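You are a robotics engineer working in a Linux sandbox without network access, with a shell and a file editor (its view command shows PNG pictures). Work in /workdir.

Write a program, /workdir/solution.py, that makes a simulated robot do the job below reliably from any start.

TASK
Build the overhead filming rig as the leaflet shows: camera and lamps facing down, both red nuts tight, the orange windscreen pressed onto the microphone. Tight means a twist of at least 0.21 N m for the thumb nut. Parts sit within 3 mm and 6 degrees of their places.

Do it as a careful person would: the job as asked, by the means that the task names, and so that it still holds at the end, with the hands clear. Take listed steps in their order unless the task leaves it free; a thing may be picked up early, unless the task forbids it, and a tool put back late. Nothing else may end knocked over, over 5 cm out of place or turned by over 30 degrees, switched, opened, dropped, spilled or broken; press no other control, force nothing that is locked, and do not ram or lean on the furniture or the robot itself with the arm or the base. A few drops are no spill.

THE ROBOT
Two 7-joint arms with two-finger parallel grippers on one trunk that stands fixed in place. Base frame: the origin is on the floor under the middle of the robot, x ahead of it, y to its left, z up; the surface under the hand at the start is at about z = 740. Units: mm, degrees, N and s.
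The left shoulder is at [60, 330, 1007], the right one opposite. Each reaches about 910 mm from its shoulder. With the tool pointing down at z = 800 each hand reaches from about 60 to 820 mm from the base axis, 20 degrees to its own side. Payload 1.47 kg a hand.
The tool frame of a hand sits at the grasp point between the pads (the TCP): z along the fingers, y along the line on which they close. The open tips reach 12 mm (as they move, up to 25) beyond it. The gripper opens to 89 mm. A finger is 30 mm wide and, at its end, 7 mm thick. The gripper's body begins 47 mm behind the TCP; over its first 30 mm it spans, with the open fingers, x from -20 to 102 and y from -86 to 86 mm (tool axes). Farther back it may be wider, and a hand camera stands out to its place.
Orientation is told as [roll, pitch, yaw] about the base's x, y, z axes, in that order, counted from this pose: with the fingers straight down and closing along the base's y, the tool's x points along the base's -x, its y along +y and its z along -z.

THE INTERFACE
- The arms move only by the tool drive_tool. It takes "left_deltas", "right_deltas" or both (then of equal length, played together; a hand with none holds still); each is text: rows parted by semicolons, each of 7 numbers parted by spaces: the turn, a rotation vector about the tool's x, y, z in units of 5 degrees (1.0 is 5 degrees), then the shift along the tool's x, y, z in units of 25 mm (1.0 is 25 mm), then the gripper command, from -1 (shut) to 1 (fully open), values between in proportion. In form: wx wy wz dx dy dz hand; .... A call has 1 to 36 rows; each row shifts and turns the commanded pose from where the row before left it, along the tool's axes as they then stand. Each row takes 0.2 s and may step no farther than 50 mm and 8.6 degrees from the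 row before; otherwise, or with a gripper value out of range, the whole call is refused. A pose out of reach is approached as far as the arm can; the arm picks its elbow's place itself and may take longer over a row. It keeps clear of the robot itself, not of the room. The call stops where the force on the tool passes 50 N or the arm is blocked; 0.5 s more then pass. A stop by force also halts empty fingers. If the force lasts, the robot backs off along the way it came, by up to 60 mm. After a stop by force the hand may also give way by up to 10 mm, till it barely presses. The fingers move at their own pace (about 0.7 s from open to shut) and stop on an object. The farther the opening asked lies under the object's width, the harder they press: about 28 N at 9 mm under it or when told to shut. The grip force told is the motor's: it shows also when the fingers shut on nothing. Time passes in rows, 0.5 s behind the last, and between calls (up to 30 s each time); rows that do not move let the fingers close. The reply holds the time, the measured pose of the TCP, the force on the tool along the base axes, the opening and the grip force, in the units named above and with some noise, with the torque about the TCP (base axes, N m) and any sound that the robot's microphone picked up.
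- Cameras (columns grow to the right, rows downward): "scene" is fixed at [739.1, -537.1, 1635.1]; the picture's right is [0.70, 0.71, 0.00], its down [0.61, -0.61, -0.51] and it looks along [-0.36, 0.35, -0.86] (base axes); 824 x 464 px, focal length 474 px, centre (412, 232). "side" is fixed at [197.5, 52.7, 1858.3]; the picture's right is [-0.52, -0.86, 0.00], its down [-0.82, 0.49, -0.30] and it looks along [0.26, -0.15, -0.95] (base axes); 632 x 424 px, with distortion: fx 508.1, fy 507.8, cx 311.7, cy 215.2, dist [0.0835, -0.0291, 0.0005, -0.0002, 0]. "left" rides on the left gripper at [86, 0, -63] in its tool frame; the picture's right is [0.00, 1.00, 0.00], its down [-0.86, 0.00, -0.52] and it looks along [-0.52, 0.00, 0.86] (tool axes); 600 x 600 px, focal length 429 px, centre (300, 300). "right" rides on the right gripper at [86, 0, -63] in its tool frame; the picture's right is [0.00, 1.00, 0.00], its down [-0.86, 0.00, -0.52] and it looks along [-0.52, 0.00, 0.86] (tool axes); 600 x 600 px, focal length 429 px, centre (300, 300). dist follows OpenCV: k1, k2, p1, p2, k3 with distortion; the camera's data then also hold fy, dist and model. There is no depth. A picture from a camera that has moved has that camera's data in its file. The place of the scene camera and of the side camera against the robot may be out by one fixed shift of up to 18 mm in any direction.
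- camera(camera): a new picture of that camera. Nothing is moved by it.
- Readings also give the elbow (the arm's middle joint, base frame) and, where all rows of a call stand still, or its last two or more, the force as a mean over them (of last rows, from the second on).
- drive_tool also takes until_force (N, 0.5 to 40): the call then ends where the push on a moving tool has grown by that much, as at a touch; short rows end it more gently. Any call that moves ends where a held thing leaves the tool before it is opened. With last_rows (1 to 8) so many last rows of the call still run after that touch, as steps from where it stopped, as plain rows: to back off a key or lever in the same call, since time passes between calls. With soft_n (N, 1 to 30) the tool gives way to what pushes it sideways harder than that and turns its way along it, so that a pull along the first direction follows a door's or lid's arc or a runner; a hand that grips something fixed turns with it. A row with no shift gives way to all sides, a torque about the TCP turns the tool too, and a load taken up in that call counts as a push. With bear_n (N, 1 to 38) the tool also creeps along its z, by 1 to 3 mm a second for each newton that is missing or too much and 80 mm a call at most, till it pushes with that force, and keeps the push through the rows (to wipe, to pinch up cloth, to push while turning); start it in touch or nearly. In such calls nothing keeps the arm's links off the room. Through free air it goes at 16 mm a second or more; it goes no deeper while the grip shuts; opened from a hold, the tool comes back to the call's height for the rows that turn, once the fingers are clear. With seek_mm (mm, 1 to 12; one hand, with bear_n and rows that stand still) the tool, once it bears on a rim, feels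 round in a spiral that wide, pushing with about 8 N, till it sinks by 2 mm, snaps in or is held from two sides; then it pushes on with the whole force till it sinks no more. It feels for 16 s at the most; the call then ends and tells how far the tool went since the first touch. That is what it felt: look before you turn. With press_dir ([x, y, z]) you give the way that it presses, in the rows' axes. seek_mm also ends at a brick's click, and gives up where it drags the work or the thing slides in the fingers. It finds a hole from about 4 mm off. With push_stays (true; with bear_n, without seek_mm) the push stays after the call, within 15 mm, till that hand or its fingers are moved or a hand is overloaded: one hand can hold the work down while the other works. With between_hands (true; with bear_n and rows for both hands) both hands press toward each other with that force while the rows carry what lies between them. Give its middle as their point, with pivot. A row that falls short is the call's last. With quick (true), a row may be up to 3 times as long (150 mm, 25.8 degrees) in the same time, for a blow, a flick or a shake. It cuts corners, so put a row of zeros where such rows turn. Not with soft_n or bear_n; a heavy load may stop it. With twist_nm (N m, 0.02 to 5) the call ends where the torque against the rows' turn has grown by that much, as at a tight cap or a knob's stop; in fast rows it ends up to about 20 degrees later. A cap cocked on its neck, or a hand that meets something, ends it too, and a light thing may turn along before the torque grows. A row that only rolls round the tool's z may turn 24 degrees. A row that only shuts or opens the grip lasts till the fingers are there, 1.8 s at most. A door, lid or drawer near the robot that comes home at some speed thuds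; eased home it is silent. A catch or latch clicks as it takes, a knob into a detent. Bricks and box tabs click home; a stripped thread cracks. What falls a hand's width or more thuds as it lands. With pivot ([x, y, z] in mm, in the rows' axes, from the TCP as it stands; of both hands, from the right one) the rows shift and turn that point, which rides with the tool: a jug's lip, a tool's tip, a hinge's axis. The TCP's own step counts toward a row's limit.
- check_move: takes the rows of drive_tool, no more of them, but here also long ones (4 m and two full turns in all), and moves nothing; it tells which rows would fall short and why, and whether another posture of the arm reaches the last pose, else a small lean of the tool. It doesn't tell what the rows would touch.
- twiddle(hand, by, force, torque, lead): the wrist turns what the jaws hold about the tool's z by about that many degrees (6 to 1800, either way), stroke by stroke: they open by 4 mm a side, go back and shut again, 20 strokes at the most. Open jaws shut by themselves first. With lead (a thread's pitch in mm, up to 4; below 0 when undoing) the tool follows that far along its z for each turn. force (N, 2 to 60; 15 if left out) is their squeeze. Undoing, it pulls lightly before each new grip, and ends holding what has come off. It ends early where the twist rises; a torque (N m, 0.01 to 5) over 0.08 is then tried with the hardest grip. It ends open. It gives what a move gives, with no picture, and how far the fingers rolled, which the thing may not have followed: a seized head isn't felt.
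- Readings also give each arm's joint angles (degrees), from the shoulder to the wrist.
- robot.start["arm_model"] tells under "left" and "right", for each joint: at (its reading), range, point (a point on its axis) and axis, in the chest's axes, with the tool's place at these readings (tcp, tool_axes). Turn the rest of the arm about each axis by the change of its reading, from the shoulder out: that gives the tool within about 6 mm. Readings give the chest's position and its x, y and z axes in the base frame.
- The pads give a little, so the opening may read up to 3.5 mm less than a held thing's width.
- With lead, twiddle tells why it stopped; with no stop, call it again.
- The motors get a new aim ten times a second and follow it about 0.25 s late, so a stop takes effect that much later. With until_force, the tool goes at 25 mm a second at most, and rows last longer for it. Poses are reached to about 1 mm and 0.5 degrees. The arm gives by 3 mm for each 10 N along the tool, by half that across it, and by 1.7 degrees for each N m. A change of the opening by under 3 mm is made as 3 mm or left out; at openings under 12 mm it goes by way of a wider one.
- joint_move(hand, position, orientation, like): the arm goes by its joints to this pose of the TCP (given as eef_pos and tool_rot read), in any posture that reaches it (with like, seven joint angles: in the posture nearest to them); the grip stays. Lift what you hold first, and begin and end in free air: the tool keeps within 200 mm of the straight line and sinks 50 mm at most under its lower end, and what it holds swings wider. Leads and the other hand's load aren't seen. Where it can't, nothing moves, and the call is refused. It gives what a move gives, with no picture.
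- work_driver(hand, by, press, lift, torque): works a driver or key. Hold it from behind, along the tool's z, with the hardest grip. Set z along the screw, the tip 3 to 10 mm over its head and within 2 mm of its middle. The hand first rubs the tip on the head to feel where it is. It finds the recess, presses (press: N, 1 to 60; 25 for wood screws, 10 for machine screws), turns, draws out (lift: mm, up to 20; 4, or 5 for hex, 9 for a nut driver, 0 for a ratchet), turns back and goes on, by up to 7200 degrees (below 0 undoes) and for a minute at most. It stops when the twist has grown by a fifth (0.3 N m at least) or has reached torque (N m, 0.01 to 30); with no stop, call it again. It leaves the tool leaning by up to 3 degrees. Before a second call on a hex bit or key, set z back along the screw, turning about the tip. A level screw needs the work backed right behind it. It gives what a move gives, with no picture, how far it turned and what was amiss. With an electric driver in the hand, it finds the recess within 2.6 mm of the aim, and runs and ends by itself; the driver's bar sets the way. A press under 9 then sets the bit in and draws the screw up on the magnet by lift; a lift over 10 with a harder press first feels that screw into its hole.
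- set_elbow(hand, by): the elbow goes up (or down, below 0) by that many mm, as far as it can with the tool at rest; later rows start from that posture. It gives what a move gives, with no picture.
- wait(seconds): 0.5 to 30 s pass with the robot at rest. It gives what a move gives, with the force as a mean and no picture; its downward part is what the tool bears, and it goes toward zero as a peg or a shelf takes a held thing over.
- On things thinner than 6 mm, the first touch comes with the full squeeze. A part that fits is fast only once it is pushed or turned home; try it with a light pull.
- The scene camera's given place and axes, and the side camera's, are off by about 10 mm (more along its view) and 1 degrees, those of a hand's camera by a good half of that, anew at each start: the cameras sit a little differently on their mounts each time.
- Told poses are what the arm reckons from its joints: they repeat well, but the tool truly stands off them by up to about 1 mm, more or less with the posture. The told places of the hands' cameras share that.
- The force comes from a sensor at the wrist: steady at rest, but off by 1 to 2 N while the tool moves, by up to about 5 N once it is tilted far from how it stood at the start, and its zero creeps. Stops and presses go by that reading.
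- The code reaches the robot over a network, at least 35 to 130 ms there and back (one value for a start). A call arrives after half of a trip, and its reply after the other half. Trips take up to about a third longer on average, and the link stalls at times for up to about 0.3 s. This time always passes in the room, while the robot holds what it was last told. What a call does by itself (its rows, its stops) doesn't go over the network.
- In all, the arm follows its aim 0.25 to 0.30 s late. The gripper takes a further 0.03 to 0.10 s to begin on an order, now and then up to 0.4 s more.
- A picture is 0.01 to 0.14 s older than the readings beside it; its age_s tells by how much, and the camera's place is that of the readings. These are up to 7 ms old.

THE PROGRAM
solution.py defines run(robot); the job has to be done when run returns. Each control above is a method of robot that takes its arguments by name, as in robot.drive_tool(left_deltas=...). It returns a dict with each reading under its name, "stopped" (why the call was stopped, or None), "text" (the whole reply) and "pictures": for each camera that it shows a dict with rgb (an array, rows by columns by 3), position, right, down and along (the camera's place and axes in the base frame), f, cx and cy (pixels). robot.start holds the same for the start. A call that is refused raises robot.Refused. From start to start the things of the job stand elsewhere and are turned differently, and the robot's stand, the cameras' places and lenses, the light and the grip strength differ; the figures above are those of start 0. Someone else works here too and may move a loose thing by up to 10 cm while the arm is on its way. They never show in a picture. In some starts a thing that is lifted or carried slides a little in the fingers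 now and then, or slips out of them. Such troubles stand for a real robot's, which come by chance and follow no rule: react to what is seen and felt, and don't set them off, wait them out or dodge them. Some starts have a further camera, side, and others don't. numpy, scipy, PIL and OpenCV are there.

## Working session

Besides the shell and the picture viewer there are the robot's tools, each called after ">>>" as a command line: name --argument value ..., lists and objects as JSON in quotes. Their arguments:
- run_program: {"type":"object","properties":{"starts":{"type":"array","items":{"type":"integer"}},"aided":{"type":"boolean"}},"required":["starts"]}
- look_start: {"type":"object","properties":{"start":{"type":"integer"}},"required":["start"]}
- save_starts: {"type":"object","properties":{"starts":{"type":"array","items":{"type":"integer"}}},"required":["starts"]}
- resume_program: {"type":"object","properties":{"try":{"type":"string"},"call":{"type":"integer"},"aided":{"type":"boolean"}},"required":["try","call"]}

Start 0 reads:
time: 0.0
left_eef_pos: [520.7, 21.3, 1052.7]
left_tool_rot: [0.1, 0.0, 0.2]
left_contact_force: [0.0, 0.0, 0.0]
left_ft_torque: [0.0, 0.0, 0.0]
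left_gripper_width: 88.8
left_finger_force: 0.1
left_joint angles: [11.6, 16.9, 27.2, 83.4, -7.8, 81.6, -140.9]
left_elbow: [182.0, 280.1, 1273.9]
right_eef_pos: [399.5, -355.1, 1061.1]
right_tool_rot: [0.0, 0.0, 0.0]
right_contact_force: [0.0, 0.0, 0.0]
right_ft_torque: [0.0, 0.0, 0.0]
right_gripper_width: 88.8
right_finger_force: 0.1
right_joint angles: [-56.1, -36.9, 37.8, 126.1, 21.7, 84.9, 153.8]
right_elbow: [7.1, -193.9, 1266.1]
chest position: [0.0, 0.1, 1007.0]
chest axes: [[1.0, 0.0, 0.0], [0.0, 1.0, 0.0], [0.0, 0.0, 1.0]]
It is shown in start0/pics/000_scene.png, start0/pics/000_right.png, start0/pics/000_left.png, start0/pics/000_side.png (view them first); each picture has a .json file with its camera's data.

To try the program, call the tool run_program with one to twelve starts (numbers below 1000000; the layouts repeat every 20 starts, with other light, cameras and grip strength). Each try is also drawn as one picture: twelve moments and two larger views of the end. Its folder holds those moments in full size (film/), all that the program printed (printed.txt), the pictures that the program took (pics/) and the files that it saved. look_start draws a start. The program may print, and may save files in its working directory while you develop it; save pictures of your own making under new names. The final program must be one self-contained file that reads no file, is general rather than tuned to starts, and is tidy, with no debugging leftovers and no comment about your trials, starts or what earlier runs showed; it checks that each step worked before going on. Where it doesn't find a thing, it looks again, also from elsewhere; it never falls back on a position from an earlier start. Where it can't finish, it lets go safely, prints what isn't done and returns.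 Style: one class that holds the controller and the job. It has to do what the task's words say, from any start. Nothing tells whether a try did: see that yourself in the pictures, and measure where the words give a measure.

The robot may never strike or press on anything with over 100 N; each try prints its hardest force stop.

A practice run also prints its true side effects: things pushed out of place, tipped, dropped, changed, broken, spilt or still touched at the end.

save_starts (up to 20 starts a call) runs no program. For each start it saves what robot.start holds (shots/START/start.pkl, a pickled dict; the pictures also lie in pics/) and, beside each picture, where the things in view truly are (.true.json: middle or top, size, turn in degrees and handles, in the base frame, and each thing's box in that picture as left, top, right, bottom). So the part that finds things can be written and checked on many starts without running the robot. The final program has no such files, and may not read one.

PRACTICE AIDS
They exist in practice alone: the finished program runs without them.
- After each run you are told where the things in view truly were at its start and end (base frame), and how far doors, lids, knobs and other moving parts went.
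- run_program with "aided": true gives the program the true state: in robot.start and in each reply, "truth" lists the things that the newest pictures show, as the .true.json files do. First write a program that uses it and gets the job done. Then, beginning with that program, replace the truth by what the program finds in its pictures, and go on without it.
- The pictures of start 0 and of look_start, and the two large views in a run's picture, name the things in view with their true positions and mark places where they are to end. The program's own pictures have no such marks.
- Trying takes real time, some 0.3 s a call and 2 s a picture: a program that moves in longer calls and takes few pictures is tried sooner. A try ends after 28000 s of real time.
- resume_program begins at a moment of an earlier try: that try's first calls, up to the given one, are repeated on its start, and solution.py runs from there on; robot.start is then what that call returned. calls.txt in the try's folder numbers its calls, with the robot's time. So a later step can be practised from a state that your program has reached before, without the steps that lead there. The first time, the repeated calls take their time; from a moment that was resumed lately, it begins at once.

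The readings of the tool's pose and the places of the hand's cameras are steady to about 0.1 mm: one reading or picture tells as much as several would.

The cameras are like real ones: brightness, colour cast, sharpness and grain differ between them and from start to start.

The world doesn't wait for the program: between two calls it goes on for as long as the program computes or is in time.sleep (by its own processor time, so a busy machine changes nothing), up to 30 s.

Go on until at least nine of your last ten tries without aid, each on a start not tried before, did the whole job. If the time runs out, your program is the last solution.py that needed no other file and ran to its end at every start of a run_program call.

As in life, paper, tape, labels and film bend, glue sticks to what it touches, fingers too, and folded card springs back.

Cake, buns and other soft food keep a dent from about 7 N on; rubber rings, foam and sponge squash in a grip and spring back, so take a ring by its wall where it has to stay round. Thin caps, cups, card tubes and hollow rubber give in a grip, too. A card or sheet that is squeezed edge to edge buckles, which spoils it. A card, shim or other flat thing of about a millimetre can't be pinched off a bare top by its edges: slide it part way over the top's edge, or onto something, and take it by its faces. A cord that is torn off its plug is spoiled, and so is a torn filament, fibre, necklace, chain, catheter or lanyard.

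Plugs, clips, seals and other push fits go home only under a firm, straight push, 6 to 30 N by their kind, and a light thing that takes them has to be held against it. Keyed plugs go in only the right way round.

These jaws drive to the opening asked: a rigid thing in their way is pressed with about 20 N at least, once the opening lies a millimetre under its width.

```bash
cd /workdir; ls -laR . | head -60; nproc; free -g; python3 -c "import numpy, scipy, cv2; print(numpy.__version__, scipy.__version__, cv2.__version__)"; for f in start0/pics/*.json; do echo $f; cat $f; echo; done
```

```text
.:
total 16
drwxr-xr-x  4 agent agent 4096 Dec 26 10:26 .
drwxr-xr-x 22 root  root  4096 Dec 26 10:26 ..
drwxr-xr-x  2 agent agent 4096 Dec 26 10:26 pics
drwxr-xr-x  3 agent agent 4096 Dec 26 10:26 start0

./pics:
total 8
drwxr-xr-x 2 agent agent 4096 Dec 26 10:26 .
drwxr-xr-x 4 agent agent 4096 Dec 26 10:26 ..

./start0:
total 12
drwxr-xr-x 3 agent agent 4096 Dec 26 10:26 .
drwxr-xr-x 4 agent agent 4096 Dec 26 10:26 ..
drwxr-xr-x 2 agent agent 4096 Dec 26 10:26 pics

./start0/pics:
total 1912
drwxr-xr-x 2 agent agent   4096 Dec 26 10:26 .
drwxr-xr-x 3 agent agent   4096 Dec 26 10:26 ..
-rw-r--r-- 1 agent agent    189 Jan  1  1970 000_left.json
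-rw-r--r-- 1 agent agent 461381 Jan  1  1970 000_left.png
-rw-r--r-- 1 agent agent    193 Jan  1  1970 000_right.json
-rw-r--r-- 1 agent agent 535247 Jan  1  1970 000_right.png
-rw-r--r-- 1 agent agent    195 Jan  1  1970 000_scene.json
-rw-r--r-- 1 agent agent 552548 Jan  1  1970 000_scene.png
-rw-r--r-- 1 agent agent    274 Jan  1  1970 000_side.json
-rw-r--r-- 1 agent agent 377633 Jan  1  1970 000_side.png
2
               total        used        free      shared  buff/cache   available
Mem:               3           0           3           0           0           3
Swap:              0           0           0
2.3.5 1.16.1 4.12.0
start0/pics/000_left.json
{"position": [434.7, 20.3, 1115.5], "right": [-0.005, 1.0, 0.0015], "down": [0.8566, 0.0034, 0.516], "along": [0.516, 0.0038, -0.8566], "f": 429.4, "cx": 300.0, "cy": 300.0, "age_s": 0.046}
start0/pics/000_right.json
{"position": [312.7, -354.9, 1124.3], "right": [-0.0011, 1.0, 0.0008], "down": [0.8569, 0.0004, 0.5155], "along": [0.5155, 0.0012, -0.8569], "f": 429.4, "cx": 300.0, "cy": 300.0, "age_s": 0.05}
start0/pics/000_scene.json
{"position": [739.1, -537.1, 1635.1], "right": [0.7017, 0.7125, 0.0], "down": [0.6149, -0.6056, -0.5052], "along": [-0.3599, 0.3545, -0.863], "f": 474.5, "cx": 412.0, "cy": 232.0, "age_s": 0.094}
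start0/pics/000_side.json
{"position": [197.5, 52.7, 1858.3], "right": [-0.5153, -0.857, 0.0], "down": [-0.8174, 0.4915, -0.3004], "along": [0.2574, -0.1548, -0.9538], "f": 508.1, "cx": 311.7, "cy": 215.2, "fy": 507.8, "dist": [0.0835, -0.0291, 0.0005, -0.0002, 0], "model": "radial", "age_s": 0.057}
```

View /workdir/start0/pics/000_scene.png

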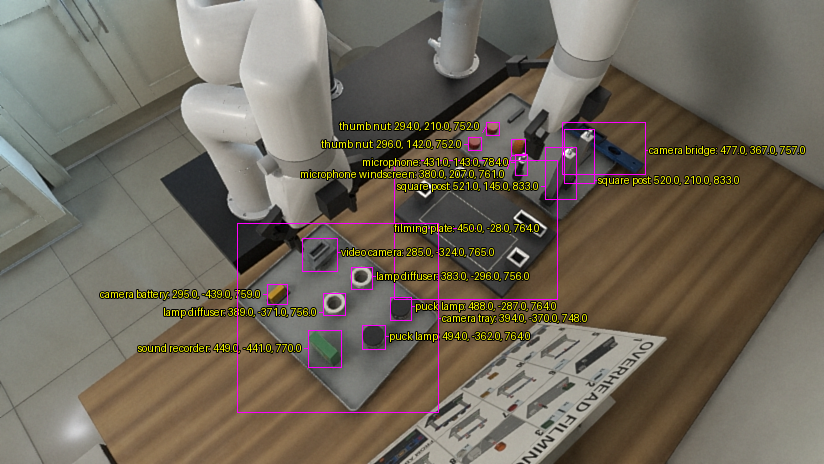

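View /workdir/start0/pics/000_right.png

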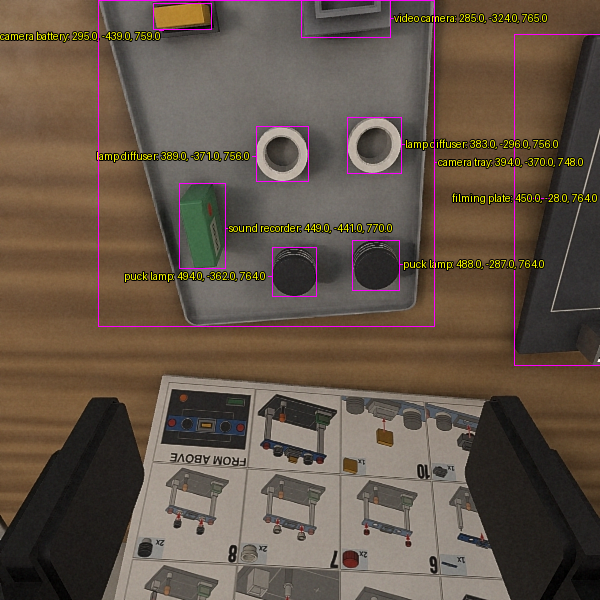

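View /workdir/start0/pics/000_left.png

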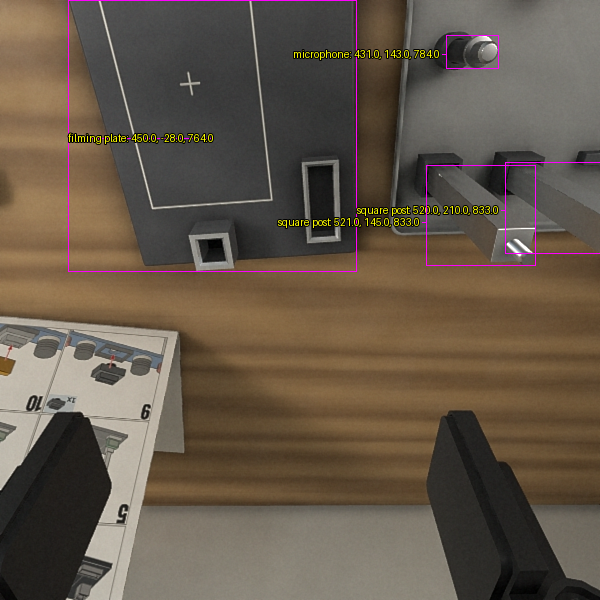

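View /workdir/start0/pics/000_side.png

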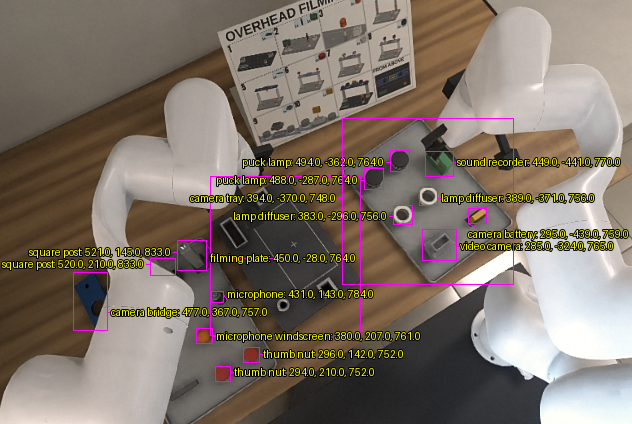

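>>> save_starts --starts '[0,1,2,3,4,5,6,7,8,9,10,11,12,13,14,15,16,17,18,19]'

```text
shots/0: start.pkl, pics/000_scene.true.json, pics/000_right.true.json, pics/000_left.true.json, pics/000_side.true.json
shots/1: start.pkl, pics/000_scene.true.json, pics/000_right.true.json, pics/000_left.true.json, pics/000_side.true.json
shots/2: start.pkl, pics/000_scene.true.json, pics/000_right.true.json, pics/000_left.true.json, pics/000_side.true.json
shots/3: start.pkl, pics/000_scene.true.json, pics/000_right.true.json, pics/000_left.true.json, pics/000_side.true.json
shots/4: start.pkl, pics/000_scene.true.json, pics/000_right.true.json, pics/000_left.true.json, pics/000_side.true.json
shots/5: start.pkl, pics/000_scene.true.json, pics/000_right.true.json, pics/000_left.true.json, pics/000_side.true.json
shots/6: start.pkl, pics/000_scene.true.json, pics/000_right.true.json, pics/000_left.true.json, pics/000_side.true.json
shots/7: start.pkl, pics/000_scene.true.json, pics/000_right.true.json, pics/000_left.true.json, pics/000_side.true.json
shots/8: start.pkl, pics/000_scene.true.json, pics/000_right.true.json, pics/000_left.true.json, pics/000_side.true.json
shots/9: start.pkl, pics/000_scene.true.json, pics/000_right.true.json, pics/000_left.true.json, pics/000_side.true.json
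shots/10: start.pkl, pics/000_scene.true.json, pics/000_right.true.json, pics/000_left.true.json, pics/000_side.true.json
shots/11: start.pkl, pics/000_scene.true.json, pics/000_right.true.json, pics/000_left.true.json, pics/000_side.true.json
shots/12: start.pkl, pics/000_scene.true.json, pics/000_right.true.json, pics/000_left.true.json, pics/000_side.true.json
shots/13: start.pkl, pics/000_scene.true.json, pics/000_right.true.json, pics/000_left.true.json, pics/000_side.true.json
shots/14: start.pkl, pics/000_scene.true.json, pics/000_right.true.json, pics/000_left.true.json, pics/000_side.true.json
shots/15: start.pkl, pics/000_scene.true.json, pics/000_right.true.json, pics/000_left.true.json, pics/000_side.true.json
shots/16: start.pkl, pics/000_scene.true.json, pics/000_right.true.json, pics/000_left.true.json, pics/000_side.true.json
shots/17: start.pkl, pics/000_scene.true.json, pics/000_right.true.json, pics/000_left.true.json, pics/000_side.true.json
shots/18: start.pkl, pics/000_scene.true.json, pics/000_right.true.json, pics/000_left.true.json, pics/000_side.true.json
shots/19: start.pkl, pics/000_scene.true.json, pics/000_right.true.json, pics/000_left.true.json, pics/000_side.true.json
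```

```bash
cd /workdir; cat shots/0/pics/000_scene.true.json; echo; python3 -c "
import pickle
s=pickle.load(open('shots/0/start.pkl','rb'))
for k,v in s.items():
    if k!='pictures': print(k, ':', v)
print({k:list(v.keys()) for k,v in s['pictures'].items()})
"
```

```text
{"time_s": 0.0, "things": [{"name": "filming plate", "centre": [450.0, -28.0, 764.0], "size": [300.0, 200.0, 48.0], "yaw": -176.0, "tilt": 0, "foot_top_z": [740.0, 788.0], "box": [394, 160, 557, 299]}, {"name": "camera bridge", "centre": [477.0, 367.0, 757.0], "size": [286.0, 54.0, 17.0], "yaw": 1.0, "tilt": 19, "foot_top_z": [740.0, 774.0], "box": [562, 122, 645, 174]}, {"name": "square post", "centre": [520.0, 210.0, 833.0], "size": [20.0, 20.0, 178.0], "yaw": -89.0, "tilt": 0, "foot_top_z": [744.0, 922.0], "box": [564, 129, 594, 183]}, {"name": "lamp diffuser", "centre": [383.0, -296.0, 756.0], "size": [42.0, 42.0, 25.0], "yaw": -85.0, "tilt": 0, "foot_top_z": [744.0, 769.0], "box": [351, 267, 372, 289]}, {"name": "puck lamp", "centre": [488.0, -287.0, 764.0], "size": [40.0, 40.0, 40.0], "yaw": -85.0, "tilt": 0, "foot_top_z": [744.0, 784.0], "box": [390, 297, 411, 320]}, {"name": "square post", "centre": [521.0, 145.0, 833.0], "size": [20.0, 20.0, 178.0], "yaw": -89.0, "tilt": 0, "foot_top_z": [744.0, 922.0], "box": [545, 147, 576, 199]}, {"name": "lamp diffuser", "centre": [389.0, -371.0, 756.0], "size": [42.0, 42.0, 25.0], "yaw": -85.0, "tilt": 0, "foot_top_z": [744.0, 769.0], "box": [323, 293, 345, 315]}, {"name": "puck lamp", "centre": [494.0, -362.0, 764.0], "size": [40.0, 40.0, 40.0], "yaw": -85.0, "tilt": 0, "foot_top_z": [744.0, 784.0], "box": [362, 325, 385, 349]}, {"name": "video camera", "centre": [285.0, -324.0, 765.0], "size": [60.0, 40.0, 42.0], "yaw": -85.0, "tilt": 0, "foot_top_z":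 [744.0, 786.0], "box": [302, 238, 337, 271]}, {"name": "camera battery", "centre": [295.0, -439.0, 759.0], "size": [34.0, 12.0, 30.0], "yaw": -85.0, "tilt": 0, "foot_top_z": [744.0, 774.0], "box": [267, 284, 287, 304]}, {"name": "sound recorder", "centre": [449.0, -441.0, 770.0], "size": [60.0, 20.0, 52.0], "yaw": 5.0, "tilt": 0, "foot_top_z": [744.0, 796.0], "box": [308, 330, 341, 367]}, {"name": "microphone", "centre": [431.0, 143.0, 784.0], "size": [18.0, 18.0, 80.0], "yaw": -89.0, "tilt": 0, "foot_top_z": [744.0, 824.0], "box": [515, 154, 527, 175]}, {"name": "thumb nut", "centre": [294.0, 210.0, 752.0], "size": [28.0, 28.0, 17.0], "yaw": -89.0, "tilt": 0, "foot_top_z": [744.0, 761.0], "box": [486, 122, 499, 135]}, {"name": "thumb nut", "centre": [296.0, 142.0, 752.0], "size": [28.0, 28.0, 17.0], "yaw": -89.0, "tilt": 0, "foot_top_z": [744.0, 761.0], "box": [468, 137, 481, 150]}, {"name": "microphone windscreen", "centre": [380.0, 207.0, 761.0], "size": [28.0, 28.0, 34.0], "yaw": -89.0, "tilt": 0, "foot_top_z": [744.0, 778.0], "box": [511, 139, 525, 155]}, {"name": "camera tray", "centre": [394.0, -370.0, 748.0], "size": [240.0, 330.0, 16.0], "yaw": -85.0, "tilt": 0, "foot_top_z": [740.0, 756.0], "box": [237, 223, 438, 412]}]}
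stopped : None
text : time: 0.0
left_eef_pos: [520.7, 21.3, 1052.7]
left_tool_rot: [0.1, 0.0, 0.2]
left_contact_force: [0.0, 0.0, 0.0]
left_ft_torque: [0.0, 0.0, 0.0]
left_gripper_width: 88.8
left_finger_force: 0.1
left_joint angles: [11.6, 16.9, 27.2, 83.4, -7.8, 81.6, -140.9]
left_elbow: [182.0, 280.1, 1273.9]
right_eef_pos: [399.5, -355.1, 1061.1]
right_tool_rot: [0.0, 0.0, 0.0]
right_contact_force: [0.0, 0.0, 0.0]
right_ft_torque: [0.0, 0.0, 0.0]
right_gripper_width: 88.8
right_finger_force: 0.1
right_joint angles: [-56.1, -36.9, 37.8, 126.1, 21.7, 84.9, 153.8]
right_elbow: [7.1, -193.9, 1266.1]
chest position: [0.0, 0.1, 1007.0]
chest axes: [[1.0, 0.0, 0.0], [0.0, 1.0, 0.0], [0.0, 0.0, 1.0]]
time : 0.0
left_eef_pos : [520.7, 21.3, 1052.7]
left_tool_rot : [0.1, 0.0, 0.2]
left_contact_force : [0.0, 0.0, 0.0]
left_ft_torque : [0.0, 0.0, 0.0]
left_gripper_width : 88.8
left_finger_force : 0.1
left_joint angles : [11.6, 16.9, 27.2, 83.4, -7.8, 81.6, -140.9]
left_elbow : [182.0, 280.1, 1273.9]
right_eef_pos : [399.5, -355.1, 1061.1]
right_tool_rot : [0.0, 0.0, 0.0]
right_contact_force : [0.0, 0.0, 0.0]
right_ft_torque : [0.0, 0.0, 0.0]
right_gripper_width : 88.8
right_finger_force : 0.1
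right_joint angles : [-56.1, -36.9, 37.8, 126.1, 21.7, 84.9, 153.8]
right_elbow : [7.1, -193.9, 1266.1]
chest position : [0.0, 0.1, 1007.0]
chest axes : [[1.0, 0.0, 0.0], [0.0, 1.0, 0.0], [0.0, 0.0, 1.0]]
arm_model : {'left': {'at': [11.6, 16.88, 27.16, 83.38, -7.76, 81.59, -140.92], 'range': [[-175.0, 175.0], [-116.0, 118.0], [-175.0, 175.0], [-3.0, 181.0], [-175.0, 175.0], [-95.0, 178.0], [-175.0, 175.0]], 'point': [[60.0, 330.0, 0.0], [60.0, 330.0, 0.0], [143.4, 312.9, 280.4], [182.3, 280.4, 266.8], [461.4, 68.8, 292.6], [461.4, 68.8, 292.6], [520.6, 21.2, 195.6]], 'axis': [[0.0, 0.0, -1.0], [0.201, 0.9796, 0.0], [-0.2845, 0.0584, -0.9569], [0.6067, 0.7838, -0.1326], [-0.7701, 0.6209, 0.1464], [0.6278, 0.7784, 0.0011], [-0.0006, -0.0009, 1.0]], 'slides': [False, False, False, False, False, False, False], 'tcp': [520.7, 21.3, 45.8], 'tool_axes': [[-1.0, -0.0034, -0.0006], [-0.0034, 1.0, 0.0009], [0.0006, 0.0009, -1.0]]}, 'right': {'at': [-56.08, -36.9, 37.84, 126.11, 21.7, 84.93, 153.78], 'range': [[-175.0, 175.0], [-116.0, 118.0], [-175.0, 175.0], [-3.0, 181.0], [-175.0, 175.0], [-95.0, 178.0], [-175.0, 175.0]], 'point': [[60.0, -330.0, 0.0], [60.0, -330.0, 0.0], [-38.2, -184.0, 234.3], [7.1, -193.6, 259.2], [331.4, -321.6, 300.7], [331.4, -321.6, 300.7], [399.6, -355.2, 203.7]], 'axis': [[0.0, 0.0, 1.0], [0.8298, 0.558, 0.0], [-0.335, 0.4982, 0.7997], [0.3816, 0.8478, -0.3683], [0.8934, -0.4405, -0.0883], [0.4422, 0.8969, 0.0], [0.0, 0.0, -1.0]], 'slides': [False, False, False, False, False, False, False], 'tcp': [399.6, -355.2, 53.9], 'tool_axes': [[-1.0, 0.0004, 0.0], [0.0004, 1.0, 0.0], [0.0, 0.0, -1.0]]}}
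{'scene': ['position', 'right', 'down', 'along', 'f', 'cx', 'cy', 'age_s', 'rgb'], 'right': ['position', 'right', 'down', 'along', 'f', 'cx', 'cy', 'age_s', 'rgb'], 'left': ['position', 'right', 'down', 'along', 'f', 'cx', 'cy', 'age_s', 'rgb'], 'side': ['position', 'right', 'down', 'along', 'f', 'cx', 'cy', 'fy', 'dist', 'model', 'age_s', 'rgb']}
```

```bash
cd /workdir; mkdir -p dev v; cat > dev/truth.py <<'E'
import json,glob,pickle
import numpy as np
def truth(n):
    out=[]
    for f in sorted(glob.glob(f'/workdir/shots/{n}/pics/*.true.json')):
        for t in json.load(open(f))['things']:
            if not any(o['name']==t['name'] and o['centre']==t['centre'] for o in out): out.append(t)
    return out
def start(n): return pickle.load(open(f'/workdir/shots/{n}/start.pkl','rb'))
E
python3 - <<'E'
import sys; sys.path.insert(0,'dev')
from truth import *
import cv2
for n in range(20):
    T=truth(n); s=start(n)
    print(n, 'L',s['left_eef_pos'],s['left_tool_rot'],'R',s['right_eef_pos'],s['right_tool_rot'], 'side' in s['pictures'], s['chest position'], s['pictures']['scene']['position'])
    print('    ', '; '.join(f"{t['name'].split()[-1]} {int(t['centre'][0])},{int(t['centre'][1])},{int(t['centre'][2])} y{int(t['yaw'])}" for t in sorted(T,key=lambda t:t['name']) if t['name'] in('filming plate','camera bridge','camera tray') or 'tray' in t['name']))
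ims=[start(n)['pictures']['scene']['rgb'][:,60:760] for n in range(20)]
for k in range(2):
    g=np.vstack([np.hstack(ims[k*9+r*3:k*9+r*3+3]) for r in range(3)])
    cv2.imwrite(f'v/scenes{k}.png',g[:,:,::-1])
E
```

```text
0 L [520.7, 21.3, 1052.7] [0.1, 0.0, 0.2] R [399.5, -355.1, 1061.1] [0.0, 0.0, 0.0] True [0.0, 0.1, 1007.0] [ 739.1 -537.1 1635.1]
     bridge 477,367,757 y1; tray 394,-370,748 y-85; plate 450,-28,764 y-176
1 L [454.1, 244.8, 988.9] [-0.1, -0.1, -0.2] R [365.9, -139.5, 1080.8] [0.0, 0.0, 0.1] True [-0.1, -0.0, 1007.0] [ 358.5 -906.3 1742.5]
     bridge 489,567,761 y-40; plate 535,110,764 y-6; tray 537,436,754 y-89
2 L [418.9, 196.5, 1013.0] [0.1, 0.0, 0.0] R [432.3, -166.0, 1068.3] [0.0, -0.1, 0.0] True [-0.1, 0.0, 1007.1] [ 916.2  569.4 1671.3]
     bridge 566,500,764 y-1; tray 558,-206,748 y-91; plate 574,115,764 y83
3 L [444.0, 130.0, 1031.7] [0.0, 0.0, 0.0] R [400.1, -232.3, 1040.1] [0.0, -0.1, 0.0] True [0.0, -0.2, 1006.9] [ 878.5  450.2 1658.8]
     bridge 496,448,764 y-10; tray 456,-281,748 y-90; plate 633,75,764 y-178
4 L [461.9, -27.9, 1033.6] [0.0, 0.0, 0.1] R [394.7, -359.9, 1050.6] [0.0, 0.0, 0.0] True [0.1, -0.1, 1007.1] [  -41.7 -1015.   1663.2]
     bridge 449,328,764 y-11; tray 450,-344,748 y-91; plate 451,-71,764 y-11
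5 L [381.0, 90.4, 1085.2] [0.0, 0.0, 0.1] R [412.2, -328.2, 1089.7] [0.0, 0.1, 0.0] True [-0.0, -0.0, 1007.1] [ 501.7 -524.5 1710.3]
     bridge 556,458,761 y158; tray 504,-309,748 y-87; plate 501,27,764 y-97
6 L [388.7, 44.8, 1082.1] [0.0, 0.0, 0.0] R [454.8, -476.7, 1053.3] [0.0, -0.1, 0.1] True [-0.1, -0.0, 1007.0] [  130.4 -1120.3  1551.3]
     bridge 628,309,763 y-30; tray 548,-350,748 y-89; plate 543,-91,764 y1
7 L [435.0, 157.9, 1055.4] [0.0, 0.0, 0.0] R [415.1, -204.1, 1070.1] [0.0, 0.0, 0.0] True [0.1, -0.1, 1006.7] [ 746.4 -582.2 1566.9]
     bridge 547,449,762 y178; tray 449,-276,748 y-90; plate 448,49,764 y-91
8 L [454.3, 88.7, 1049.8] [0.0, 0.0, 0.0] R [354.6, -296.9, 1089.8] [-0.1, 0.0, 0.1] True [0.0, 0.1, 1007.0] [ 542.7 -830.2 1603.9]
     bridge 552,353,761 y1; plate 629,-72,764 y-93; tray 598,229,754 y-89
9 L [384.6, 72.0, 1066.1] [0.0, 0.0, 0.0] R [433.7, -361.3, 1039.6] [0.0, 0.0, 0.0] True [-0.1, -0.1, 1007.0] [ 257.1 -832.5 1394.7]
     bridge 467,441,762 y-157; tray 408,-293,748 y-90; plate 444,19,764 y-88
10 L [428.7, 175.4, 1034.1] [-0.1, -0.1, -0.1] R [432.1, -251.5, 1058.3] [0.0, 0.0, 0.0] True [0.0, 0.2, 1007.1] [ 609.2 -667.5 1529.5]
     bridge 586,502,764 y-9; tray 496,-262,748 y-87; plate 624,115,764 y-179
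11 L [378.0, 98.4, 1080.0] [0.0, 0.1, -0.1] R [426.5, -179.1, 1025.1] [0.0, 0.0, 0.1] True [0.1, -0.2, 1007.0] [ 640.2 -710.1 1440.5]
     bridge 678,382,757 y-94; tray 507,-270,748 y-89; plate 526,63,764 y-89
12 L [455.6, 80.9, 990.0] [0.0, 0.0, 0.0] R [462.7, -361.1, 1025.9] [0.0, 0.0, 0.1] True [0.1, -0.0, 1006.8] [ 733.2 -767.4 1399.2]
     bridge 523,399,763 y-24; tray 555,-349,748 y-92; plate 585,-38,764 y-94
13 L [426.4, 180.1, 1067.1] [0.0, 0.0, 0.1] R [463.4, -242.6, 997.6] [0.0, 0.1, 0.0] True [0.1, 0.0, 1007.0] [ 749.8  528.1 1744.4]
     bridge 449,439,764 y-15; tray 458,-229,748 y-90; plate 460,47,764 y-176
14 L [451.7, 102.3, 996.7] [0.0, -0.1, 0.0] R [429.5, -270.6, 1083.4] [-0.1, 0.1, 0.1] True [-0.1, -0.1, 1007.1] [ 847.5 -660.6 1532.8]
     bridge 548,417,763 y179; tray 450,-299,748 y-86; plate 443,30,764 y-83
15 L [595.8, 238.8, 990.0] [0.0, 0.0, 0.1] R [400.9, -231.6, 1091.7] [0.0, -0.2, -0.1] True [0.1, -0.0, 1006.8] [ 963.6 -524.7 1530.3]
     bridge 542,455,764 y10; plate 550,72,764 y6; tray 545,370,754 y-97
16 L [431.2, 168.9, 1065.1] [0.0, 0.0, 0.0] R [551.2, -309.7, 1023.1] [0.0, 0.0, 0.0] True [0.0, 0.0, 1007.1] [ 806.9  620.8 1662.7]
     bridge 509,503,763 y179; tray 458,-243,748 y-90; plate 512,66,764 y-86
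17 L [462.6, 0.8, 1081.1] [0.0, 0.0, 0.1] R [432.2, -344.8, 1019.0] [0.0, 0.0, 0.0] True [-0.1, -0.2, 1007.0] [ 557.6 -815.7 1549.9]
     bridge 566,339,764 y1; tray 606,-400,748 y-89; plate 591,-108,764 y166
18 L [441.1, 139.6, 1057.3] [0.0, 0.0, 0.0] R [311.5, -641.6, 1023.6] [0.1, 0.1, 0.0] True [-0.1, -0.0, 1007.0] [ 480.5 -926.9 1528. ]
     bridge 575,453,763 y178; plate 652,74,764 y7; tray 617,341,754 y-90
19 L [455.9, 81.9, 1015.9] [-0.1, -0.1, 0.1] R [470.7, -275.0, 1027.3] [0.0, -0.1, -0.1] True [-0.1, 0.0, 1006.8] [  899.6 -1109.1  1605.2]
     bridge 683,398,763 y13; tray 605,-331,748 y-89; plate 626,-27,764 y-94
```

View /workdir/v/scenes0.png

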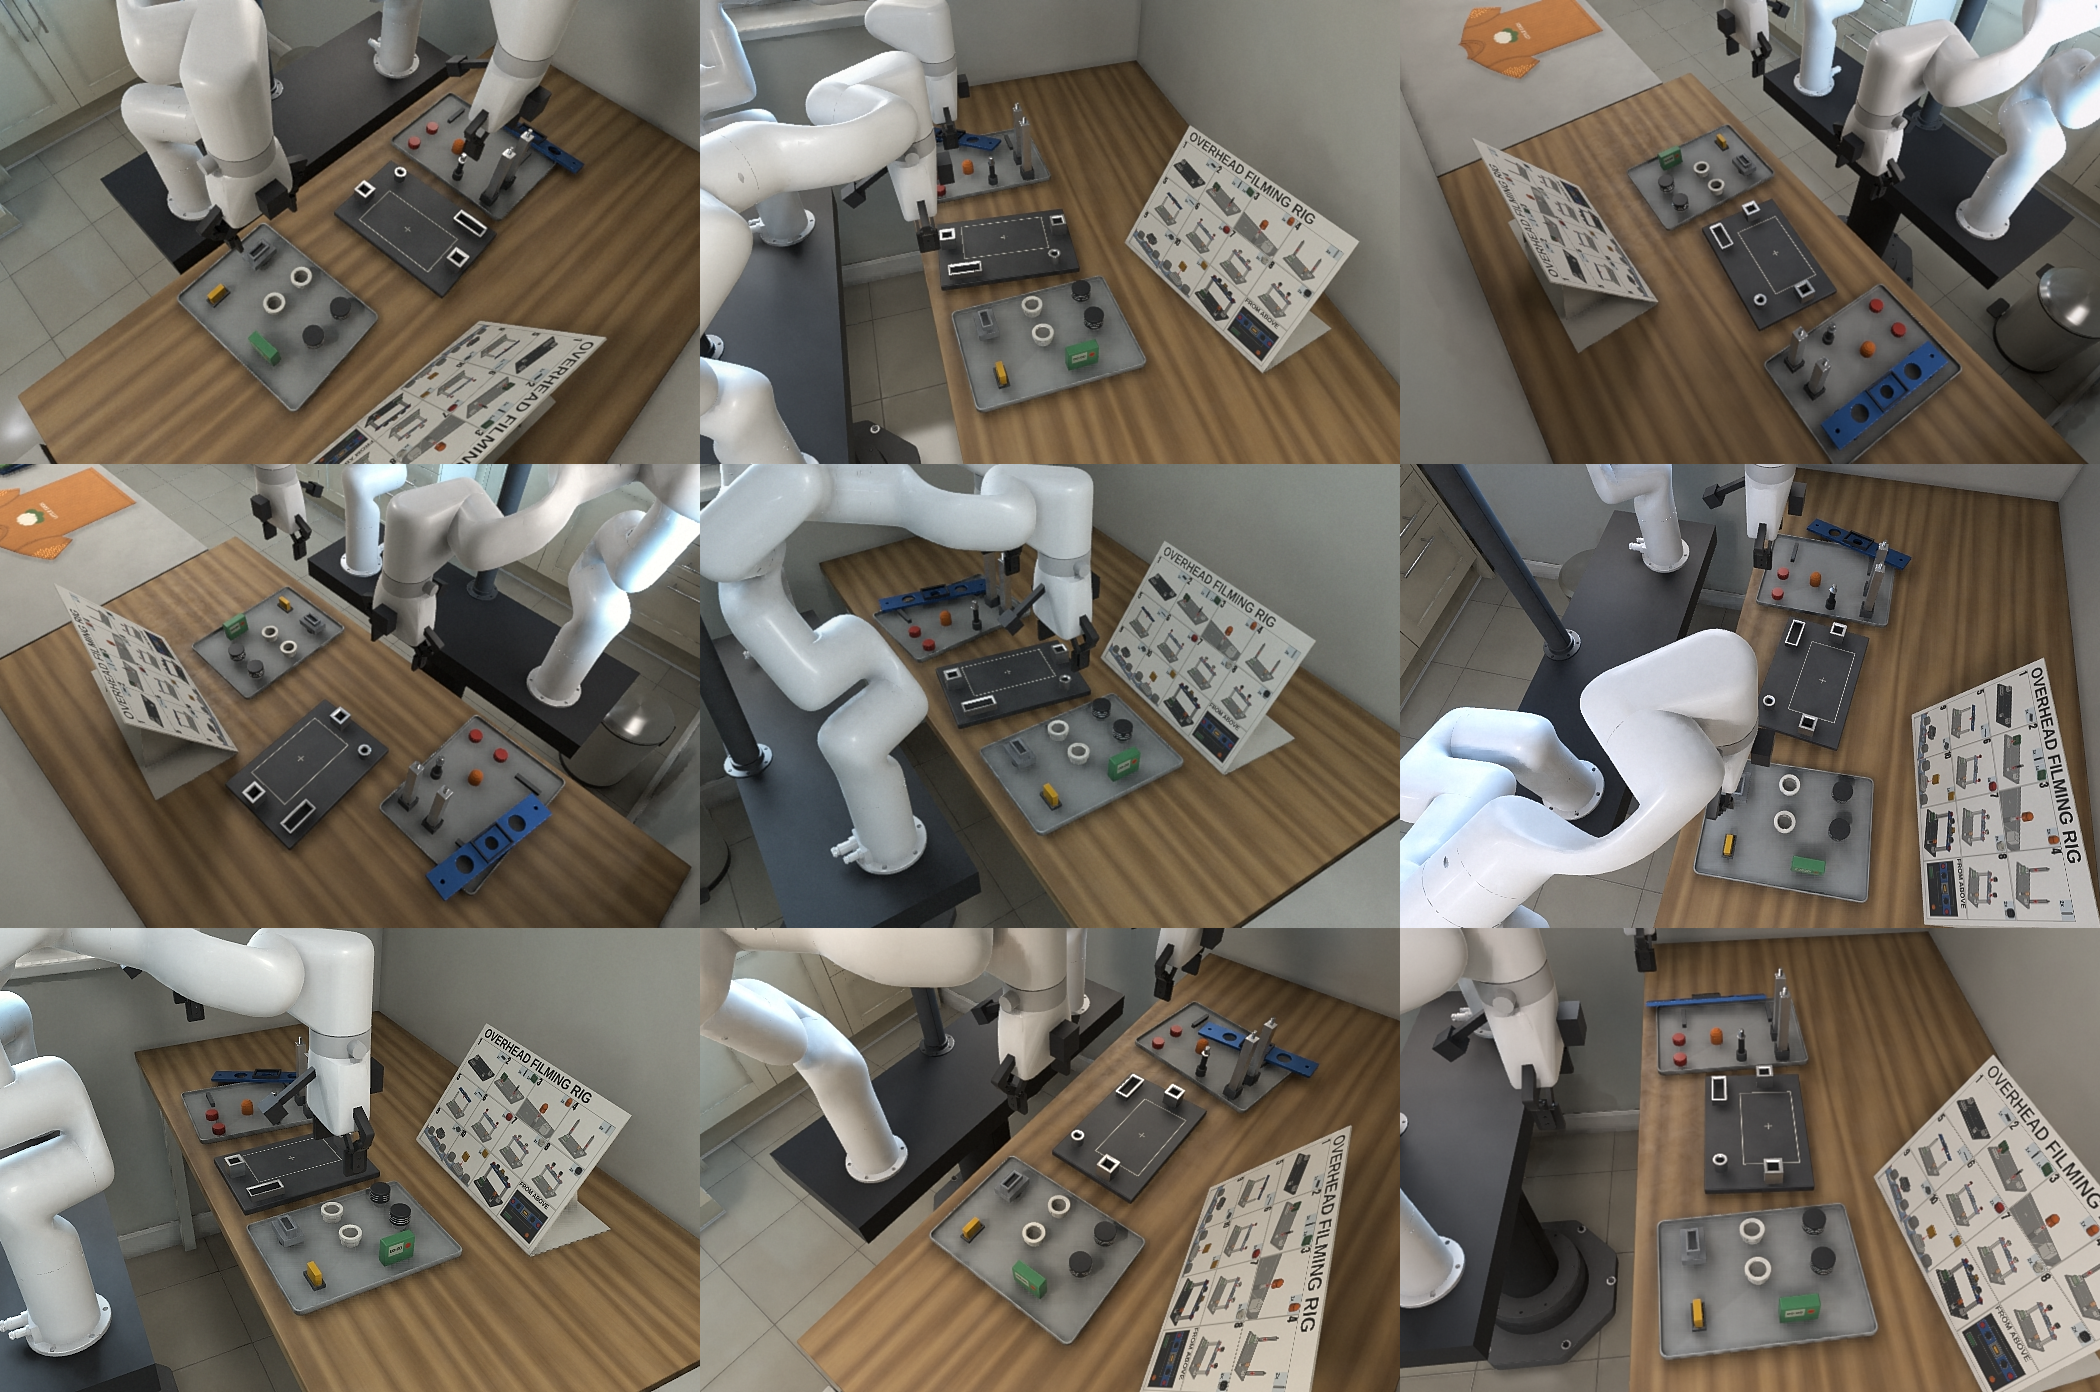

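```bash
cd /workdir; python3 - <<'E'
import sys; sys.path.insert(0,'dev')
from truth import *
names=set()
for n in range(20):
    for t in truth(n): names.add((t['name'],tuple(t['size']),tuple(k for k in t if k not in('name','centre','size','yaw','tilt','foot_top_z','box'))))
for x in sorted(names): print(x)
for n in range(20):
    T=truth(n)
    print(n, '; '.join(f"{t['name'].split()[-1][:5]} {int(t['centre'][0])},{int(t['centre'][1])},{int(t['centre'][2])} y{int(t['yaw'])}"+(f" t{t['tilt']} {t['foot_top_z']}" if t['tilt'] else '') for t in sorted(T,key=lambda t:t['name']) if t['name'] in ('camera bridge','square post','microphone','thumb nut') or 'leaf' in t['name'] or 'stand' in t['name']))
E
```

```text
('camera battery', (34.0, 12.0, 30.0), ())
('camera bridge', (286.0, 54.0, 17.0), ())
('camera tray', (240.0, 330.0, 16.0), ())
('filming plate', (300.0, 200.0, 48.0), ())
('frame tray', (240.0, 330.0, 29.0), ())
('lamp diffuser', (42.0, 42.0, 25.0), ())
('microphone', (18.0, 18.0, 80.0), ())
('microphone windscreen', (28.0, 28.0, 34.0), ())
('puck lamp', (40.0, 40.0, 40.0), ())
('sound recorder', (60.0, 20.0, 52.0), ())
('square post', (20.0, 20.0, 178.0), ())
('thumb nut', (28.0, 28.0, 17.0), ())
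('video camera', (60.0, 40.0, 42.0), ())
0 bridg 477,367,757 y1 t19 [740.0, 774.0]; micro 431,143,784 y-89; post 520,210,833 y-89; post 521,145,833 y-89; nut 294,210,752 y-89; nut 296,142,752 y-89
1 bridg 489,567,761 y-40 t6 [740.0, 782.0]; micro 559,351,784 y-89; post 648,418,833 y-89; post 649,353,833 y-89; nut 423,418,752 y-89; nut 424,350,752 y-89
2 bridg 566,500,764 y-1; micro 585,350,784 y-91; post 675,414,833 y-91; post 675,349,833 y-91; nut 450,421,752 y-91; nut 450,353,752 y-91
3 bridg 496,448,764 y-10 t1 [754.0, 774.0]; micro 451,278,784 y-91; post 542,342,833 y-91; post 541,277,833 y-91; nut 317,350,752 y-91; nut 316,282,752 y-91
4 bridg 449,328,764 y-11; micro 482,158,784 y-84; post 565,232,833 y-84; post 572,167,833 y-84; nut 341,214,752 y-84; nut 348,146,752 y-84
5 bridg 556,458,761 y158 t9 [740.0, 782.0]; micro 514,245,784 y-91; post 605,308,833 y-91; post 604,243,833 y-91; nut 380,318,752 y-91; nut 379,250,752 y-91
6 bridg 628,309,763 y-30 t5 [747.0, 778.0]; micro 573,108,784 y-94; post 667,167,833 y-94; post 663,103,833 y-94; nut 442,186,752 y-94; nut 438,118,752 y-94
7 bridg 547,449,762 y178 t4 [744.0, 780.0]; micro 478,304,784 y-100; post 579,351,833 y-100; post 567,287,833 y-100; nut 358,397,752 y-100; nut 346,330,752 y-100
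8 bridg 552,353,761 y1 t30 [740.0, 782.0]; micro 620,144,784 y-89; post 709,211,833 y-89; post 710,146,833 y-89; nut 484,211,752 y-89; nut 485,143,752 y-89
9 bridg 467,441,762 y-157; micro 433,239,784 y-92; post 525,301,833 y-92; post 522,236,833 y-92; nut 301,315,752 y-92; nut 298,247,752 y-92
10 bridg 586,502,764 y-9 t5 [752.0, 776.0]; micro 507,317,784 y-92; post 599,378,833 y-92; post 597,313,833 y-92; nut 375,392,752 y-92; nut 372,324,752 y-92
11 bridg 678,382,757 y-94 t19 [740.0, 774.0]; micro 512,337,784 y-94; post 606,396,833 y-94; post 602,331,833 y-94; nut 382,415,752 y-94; nut 378,347,752 y-94
12 bridg 523,399,763 y-24 t4 [749.0, 777.0]; micro 563,201,784 y-92; post 655,263,833 y-92; post 653,198,833 y-92; nut 431,275,752 y-92; nut 428,207,752 y-92
13 bridg 449,439,764 y-15; micro 474,264,784 y-89; post 563,330,833 y-89; post 564,265,833 y-89; nut 338,332,752 y-89; nut 339,264,752 y-89
14 bridg 548,417,763 y179 t4 [744.0, 783.0]; micro 465,262,784 y-99; post 563,313,833 y-99; post 554,249,833 y-99; nut 342,352,752 y-99; nut 331,285,752 y-99
15 bridg 542,455,764 y10; micro 554,283,784 y-97; post 652,335,833 y-97; post 643,271,833 y-97; nut 429,370,752 y-97; nut 420,302,752 y-97
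16 bridg 509,503,763 y179 t5 [751.0, 776.0]; micro 480,301,784 y-82; post 560,378,833 y-82; post 569,313,833 y-82; nut 336,351,752 y-82; nut 346,283,752 y-82
17 bridg 566,339,764 y1 t2 [754.0, 775.0]; micro 621,176,784 y-89; post 709,242,833 y-89; post 710,177,833 y-89; nut 484,243,752 y-89; nut 485,175,752 y-89
18 bridg 575,453,763 y178 t5 [752.0, 774.0]; micro 637,256,784 y-90; post 727,320,833 y-90; post 727,255,833 y-90; nut 502,327,752 y-90; nut 502,259,752 y-90
19 bridg 683,398,763 y13 t5 [750.0, 776.0]; micro 612,195,784 y-90; post 702,260,833 y-90; post 702,195,833 y-90; nut 477,264,752 y-90; nut 477,196,752 y-90
```

```bash
cd /workdir; python3 - <<'E'
import sys; sys.path.insert(0,'dev')
from truth import *
s=start(0)
def ray(c,u,v):
    d=np.array(c['along'])+np.array(c['right'])*(u-c['cx'])/c['f']+np.array(c['down'])*(v-c['cy'])/c['f']
    return np.array(c['position']),d/np.linalg.norm(d)
def onz(c,u,v,z):
    p,d=ray(c,u,v); return p+d*(z-p[2])/d[2]
def tri(rs):
    A=sum(np.eye(3)-np.outer(d,d) for p,d in rs); b=sum((np.eye(3)-np.outer(d,d))@p for p,d in rs); return np.linalg.solve(A,b)
P=s['pictures']
print(onz(P['left'],178,331,742), onz(P['right'],162,376,742))
print(tri([ray(P['scene'],666,338),ray(P['side'],217,3)]))
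print(tri([ray(P['scene'],540,323),ray(P['side'],253,145),ray(P['left'],178,331)]))
E
```

```text
[ 698.61934327 -107.3044799   742.        ] [ 645.8842095  -514.67847878  742.        ]
[ 850.55889421 -154.57741681 1047.54211632]
[ 707.26405318 -113.14070962  730.78564085]
```

```bash
cd /workdir; cat > dev/base0.py <<'E'
import numpy as np, cv2, pickle, time
from scipy.spatial.transform import Rotation as Rot
DOWN=np.diag([-1.,1,-1])
def rot(rpy): return Rot.from_euler('xyz',rpy,degrees=True).as_matrix()@DOWN
CAM=np.array([86.,0,-63]); LOOK=np.array([-0.5155,0,0.8569])
class Dev:
    def __init__(s,robot):
        s.r=robot; s.last=robot.start; s.n=0
        s.grip={h:(1.0 if robot.start[h+'_gripper_width']>85 else -1.0) for h in('left','right')}
    def pose(s,h): return np.array(s.last[h+'_eef_pos']),rot(s.last[h+'_tool_rot'])
    def show(s,h,tag=''):
        l=s.last; print(tag,h,'t',l['time'],l[h+'_eef_pos'],l[h+'_tool_rot'],'F',l[h+'_contact_force'],'T',l[h+'_ft_torque'],'w',l[h+'_gripper_width'],l[h+'_finger_force'],'J',l[h+'_joint angles'],l['stopped'])
    def rows(s,h,p,R,step=40,ang=7.5):
        p0,R0=s.pose(h); w=Rot.from_matrix(R0.T@R).as_rotvec()
        n=int(max(1,np.ceil(np.linalg.norm(p-p0)/step),np.ceil(np.degrees(np.linalg.norm(w))/ang)))
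        out=[];Rk=R0
        for k in range(n):
            out.append([*np.degrees(w)/n/5,*(Rk.T@(p-p0))/n/25,s.grip[h]]); Rk=Rk@Rot.from_rotvec(w/n).as_matrix()
        return out
    def drive(s,h,rows,**k):
        for i in range(0,len(rows),36):
            s.last=s.r.drive_tool(**{h+'_deltas':'; '.join(' '.join(f'{x:.4f}' for x in r) for r in rows[i:i+36])},**k)
            if s.last['stopped']: break
        return s.last
    def move(s,h,p,rpy=None,step=40,ang=7.5,**k):
        R=s.pose(h)[1] if rpy is None else (rot(rpy) if np.ndim(rpy)==1 else rpy)
        s.drive(h,s.rows(h,np.array(p,float),R,step,ang),**k); s.show(h,f'move{np.round(p,1)}')
        return s.last
    def hand(s,h,mm):
        s.grip[h]=float(np.clip(mm/44.5-1,-1,1)); s.drive(h,[[0]*6+[s.grip[h]]]); s.show(h,f'hand{mm}')
    def look(s,h,target,dist,rpy):
        R=rot(rpy); s.move(h,np.array(target)-R@LOOK*dist-R@CAM,rpy); return s.pic(h)
    def pic(s,c):
        r=s.r.camera(camera=c); return r['pictures'][c]
E
cat dev/base0.py > solution.py; cat >> solution.py <<'E'
def run(robot):
    d=Dev(robot)
    r=d.move('right',[450,-330,1050],[0,-33,-7]); print(r['text'], r.keys(), r['pictures'].keys())
    r=robot.camera(camera='right'); print(r['text'], r.keys())
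    c=np.array([750,-333,890.]); u=np.array([0.13,0.99,0]); v=np.array([0.44,-0.06,0.89])
    d.look('right',c,300,[0,-33,-7])
    for j in (85,-5,-85):
        for i in (130,45,-45,-130):
            d.look('right',c+u*i+v*j,175,[0,-33,-7])
    d.move('right',[400,-355,1050],[0,0,0])
E
```

```text
(no output)
```

>>> run_program --starts '[0]'

```text
start 0: the program ran to its end; ended at 25 s after 29 calls; force stops 0; side effects: none; picture: runs/002_start0/film.png
truly, at the start (base frame, mm): filming plate middle [450.0, -28.0, 764.0], turned -176.0 degrees; camera bridge middle [477.0, 367.0, 757.0], turned 1.0 degrees; square post middle [520.0, 210.0, 833.0], turned -89.0 degrees; lamp diffuser middle [383.0, -296.0, 756.0], turned -85.0 degrees; puck lamp middle [488.0, -287.0, 764.0], turned -85.0 degrees; square post middle [521.0, 145.0, 833.0], turned -89.0 degrees; lamp diffuser middle [389.0, -371.0, 756.0], turned -85.0 degrees; puck lamp middle [494.0, -362.0, 764.0], turned -85.0 degrees; video camera middle [285.0, -324.0, 765.0], turned -85.0 degrees; camera battery middle [295.0, -439.0, 759.0], turned -85.0 degrees; sound recorder middle [449.0, -441.0, 770.0], turned 5.0 degrees; microphone middle [431.0, 143.0, 784.0], turned -89.0 degrees; thumb nut middle [294.0, 210.0, 752.0], turned -89.0 degrees; thumb nut middle [296.0, 142.0, 752.0], turned -89.0 degrees; microphone windscreen middle [380.0, 207.0, 761.0], turned -89.0 degrees; camera tray middle [394.0, -370.0, 748.0], turned -85.0 degrees
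truly, at the end (base frame, mm): filming plate middle [450.0, -28.0, 764.0], turned -176.0 degrees; camera bridge middle [477.0, 367.0, 757.0], turned 1.0 degrees; square post middle [520.0, 210.0, 833.0], turned -89.0 degrees; lamp diffuser middle [383.0, -296.0, 756.0], turned -85.0 degrees; puck lamp middle [488.0, -287.0, 764.0], turned -85.0 degrees; square post middle [521.0, 145.0, 833.0], turned -89.0 degrees; lamp diffuser middle [389.0, -371.0, 756.0], turned -85.0 degrees; puck lamp middle [494.0, -362.0, 764.0], turned -85.0 degrees; video camera middle [285.0, -324.0, 765.0], turned -85.0 degrees; camera battery middle [295.0, -439.0, 759.0], turned -85.0 degrees; sound recorder middle [449.0, -441.0, 770.0], turned 5.0 degrees; microphone middle [431.0, 143.0, 784.0], turned -89.0 degrees; thumb nut middle [294.0, 210.0, 752.0], turned -89.0 degrees; thumb nut middle [296.0, 142.0, 752.0], turned -89.0 degrees; microphone windscreen middle [380.0, 207.0, 761.0], turned -89.0 degrees; camera tray middle [394.0, -370.0, 748.0], turned -85.0 degrees
.5, -28.3, 69.1, 130.1, 41.2, 32.1, 160.8] None
move[ 753.8 -203.2 1036.3] right t 4.7 [753.0, -204.3, 1036.8] [-0.2, -32.9, -7.3] F [0.6, -0.4, 0.2] T [0.05, 0.07, 0.01] w 88.8 0.0 J [-117.6, -46.0, 107.6, 84.5, 46.6, 48.6, 174.9] None
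move[ 742.7 -287.3 1036.3] right t 6.1 [743.5, -286.3, 1035.7] [0.2, -33.3, -6.8] F [0.7, -0.1, 0.2] T [0.02, 0.09, -0.01] w 88.8 0.1 J [-120.7, -40.0, 108.1, 92.1, 47.9, 44.5, 164.2] None
move[ 731.  -376.4 1036.3] right t 8.2 [731.1, -375.9, 1036.2] [0.1, -33.2, -7.2] F [0.6, -0.1, 0.1] T [0.01, 0.07, -0.01] w 88.8 0.1 J [-126.7, -36.5, 107.6, 95.6, 50.6, 44.2, 153.7] None
move[ 720.  -460.6 1036.3] right t 9.6 [719.9, -460.7, 1036.9] [-0.4, -32.9, -6.5] F [1.0, -0.1, 0.1] T [0.01, 0.12, -0.02] w 88.8 0.1 J [-137.0, -34.0, 110.7, 95.0, 51.7, 45.6, 144.5] None
move[ 714.2 -197.8  956.2] right t 11.7 [714.8, -197.9, 957.2] [0.4, -33.0, -7.4] F [0.8, -0.2, 0.6] T [0.03, 0.12, 0.0] w 88.8 0.1 J [-109.0, -45.4, 109.5, 101.3, 52.5, 35.6, 169.9] None
move[ 703.1 -281.9  956.2] right t 13.1 [703.1, -281.9, 956.1] [0.4, -32.9, -7.3] F [0.6, -0.3, 0.1] T [0.04, 0.07, 0.01] w 88.8 0.0 J [-113.6, -38.5, 110.3, 107.9, 53.7, 32.0, 158.8] None
move[ 691.4 -371.   956.2] right t 14.5 [692.2, -370.9, 956.6] [-0.6, -33.0, -6.5] F [0.9, -0.2, 0.7] T [0.03, 0.16, -0.01] w 88.8 0.1 J [-121.3, -33.6, 111.3, 111.0, 55.6, 30.7, 146.8] None
move[ 680.4 -455.2  956.2] right t 15.9 [679.6, -455.5, 956.3] [0.2, -32.9, -7.2] F [0.9, -0.4, 0.2] T [0.05, 0.12, 0.01] w 88.8 0.0 J [-132.3, -30.4, 114.1, 111.0, 58.4, 32.4, 135.8] None
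move[ 679. -193.  885.] right t 17.9 [679.5, -193.5, 884.4] [0.0, -33.0, -7.2] F [0.9, -0.6, 0.4] T [0.07, 0.13, 0.02] w 88.8 0.2 J [-106.6, -45.0, 116.3, 111.4, 58.9, 24.2, 165.4] None
move[ 667.9 -277.1  885. ] right t 19.4 [668.1, -276.8, 885.3] [0.2, -32.9, -7.2] F [0.9, -0.2, 0.1] T [0.02, 0.11, -0.01] w 88.8 0.0 J [-113.3, -37.1, 118.4, 117.6, 62.5, 20.2, 151.3] None
move[ 656.2 -366.2  885. ] right t 20.7 [656.8, -366.4, 885.0] [-0.1, -33.2, -6.7] F [0.9, -0.7, 0.5] T [0.05, 0.11, 0.02] w 88.8 0.1 J [-123.6, -31.4, 121.0, 120.5, 67.7, 19.1, 135.1] None
move[ 645.2 -450.4  885. ] right t 22.1 [645.6, -449.8, 885.8] [0.0, -32.9, -6.9] F [1.1, -0.2, 0.0] T [0.03, 0.12, 0.0] w 88.8 0.1 J [-134.6, -29.4, 122.2, 119.9, 71.1, 22.7, 122.8] None
move[ 400 -355 1050] right t 24.5 [399.5, -355.0, 1049.4] [-0.1, -0.2, 0.1] F [-0.5, -0.1, 0.1] T [0.02, -0.05, -0.01] w 88.8 0.1 J [-68.5, -44.6, 45.1, 127.3, 29.9, 87.6, 145.7] None
```

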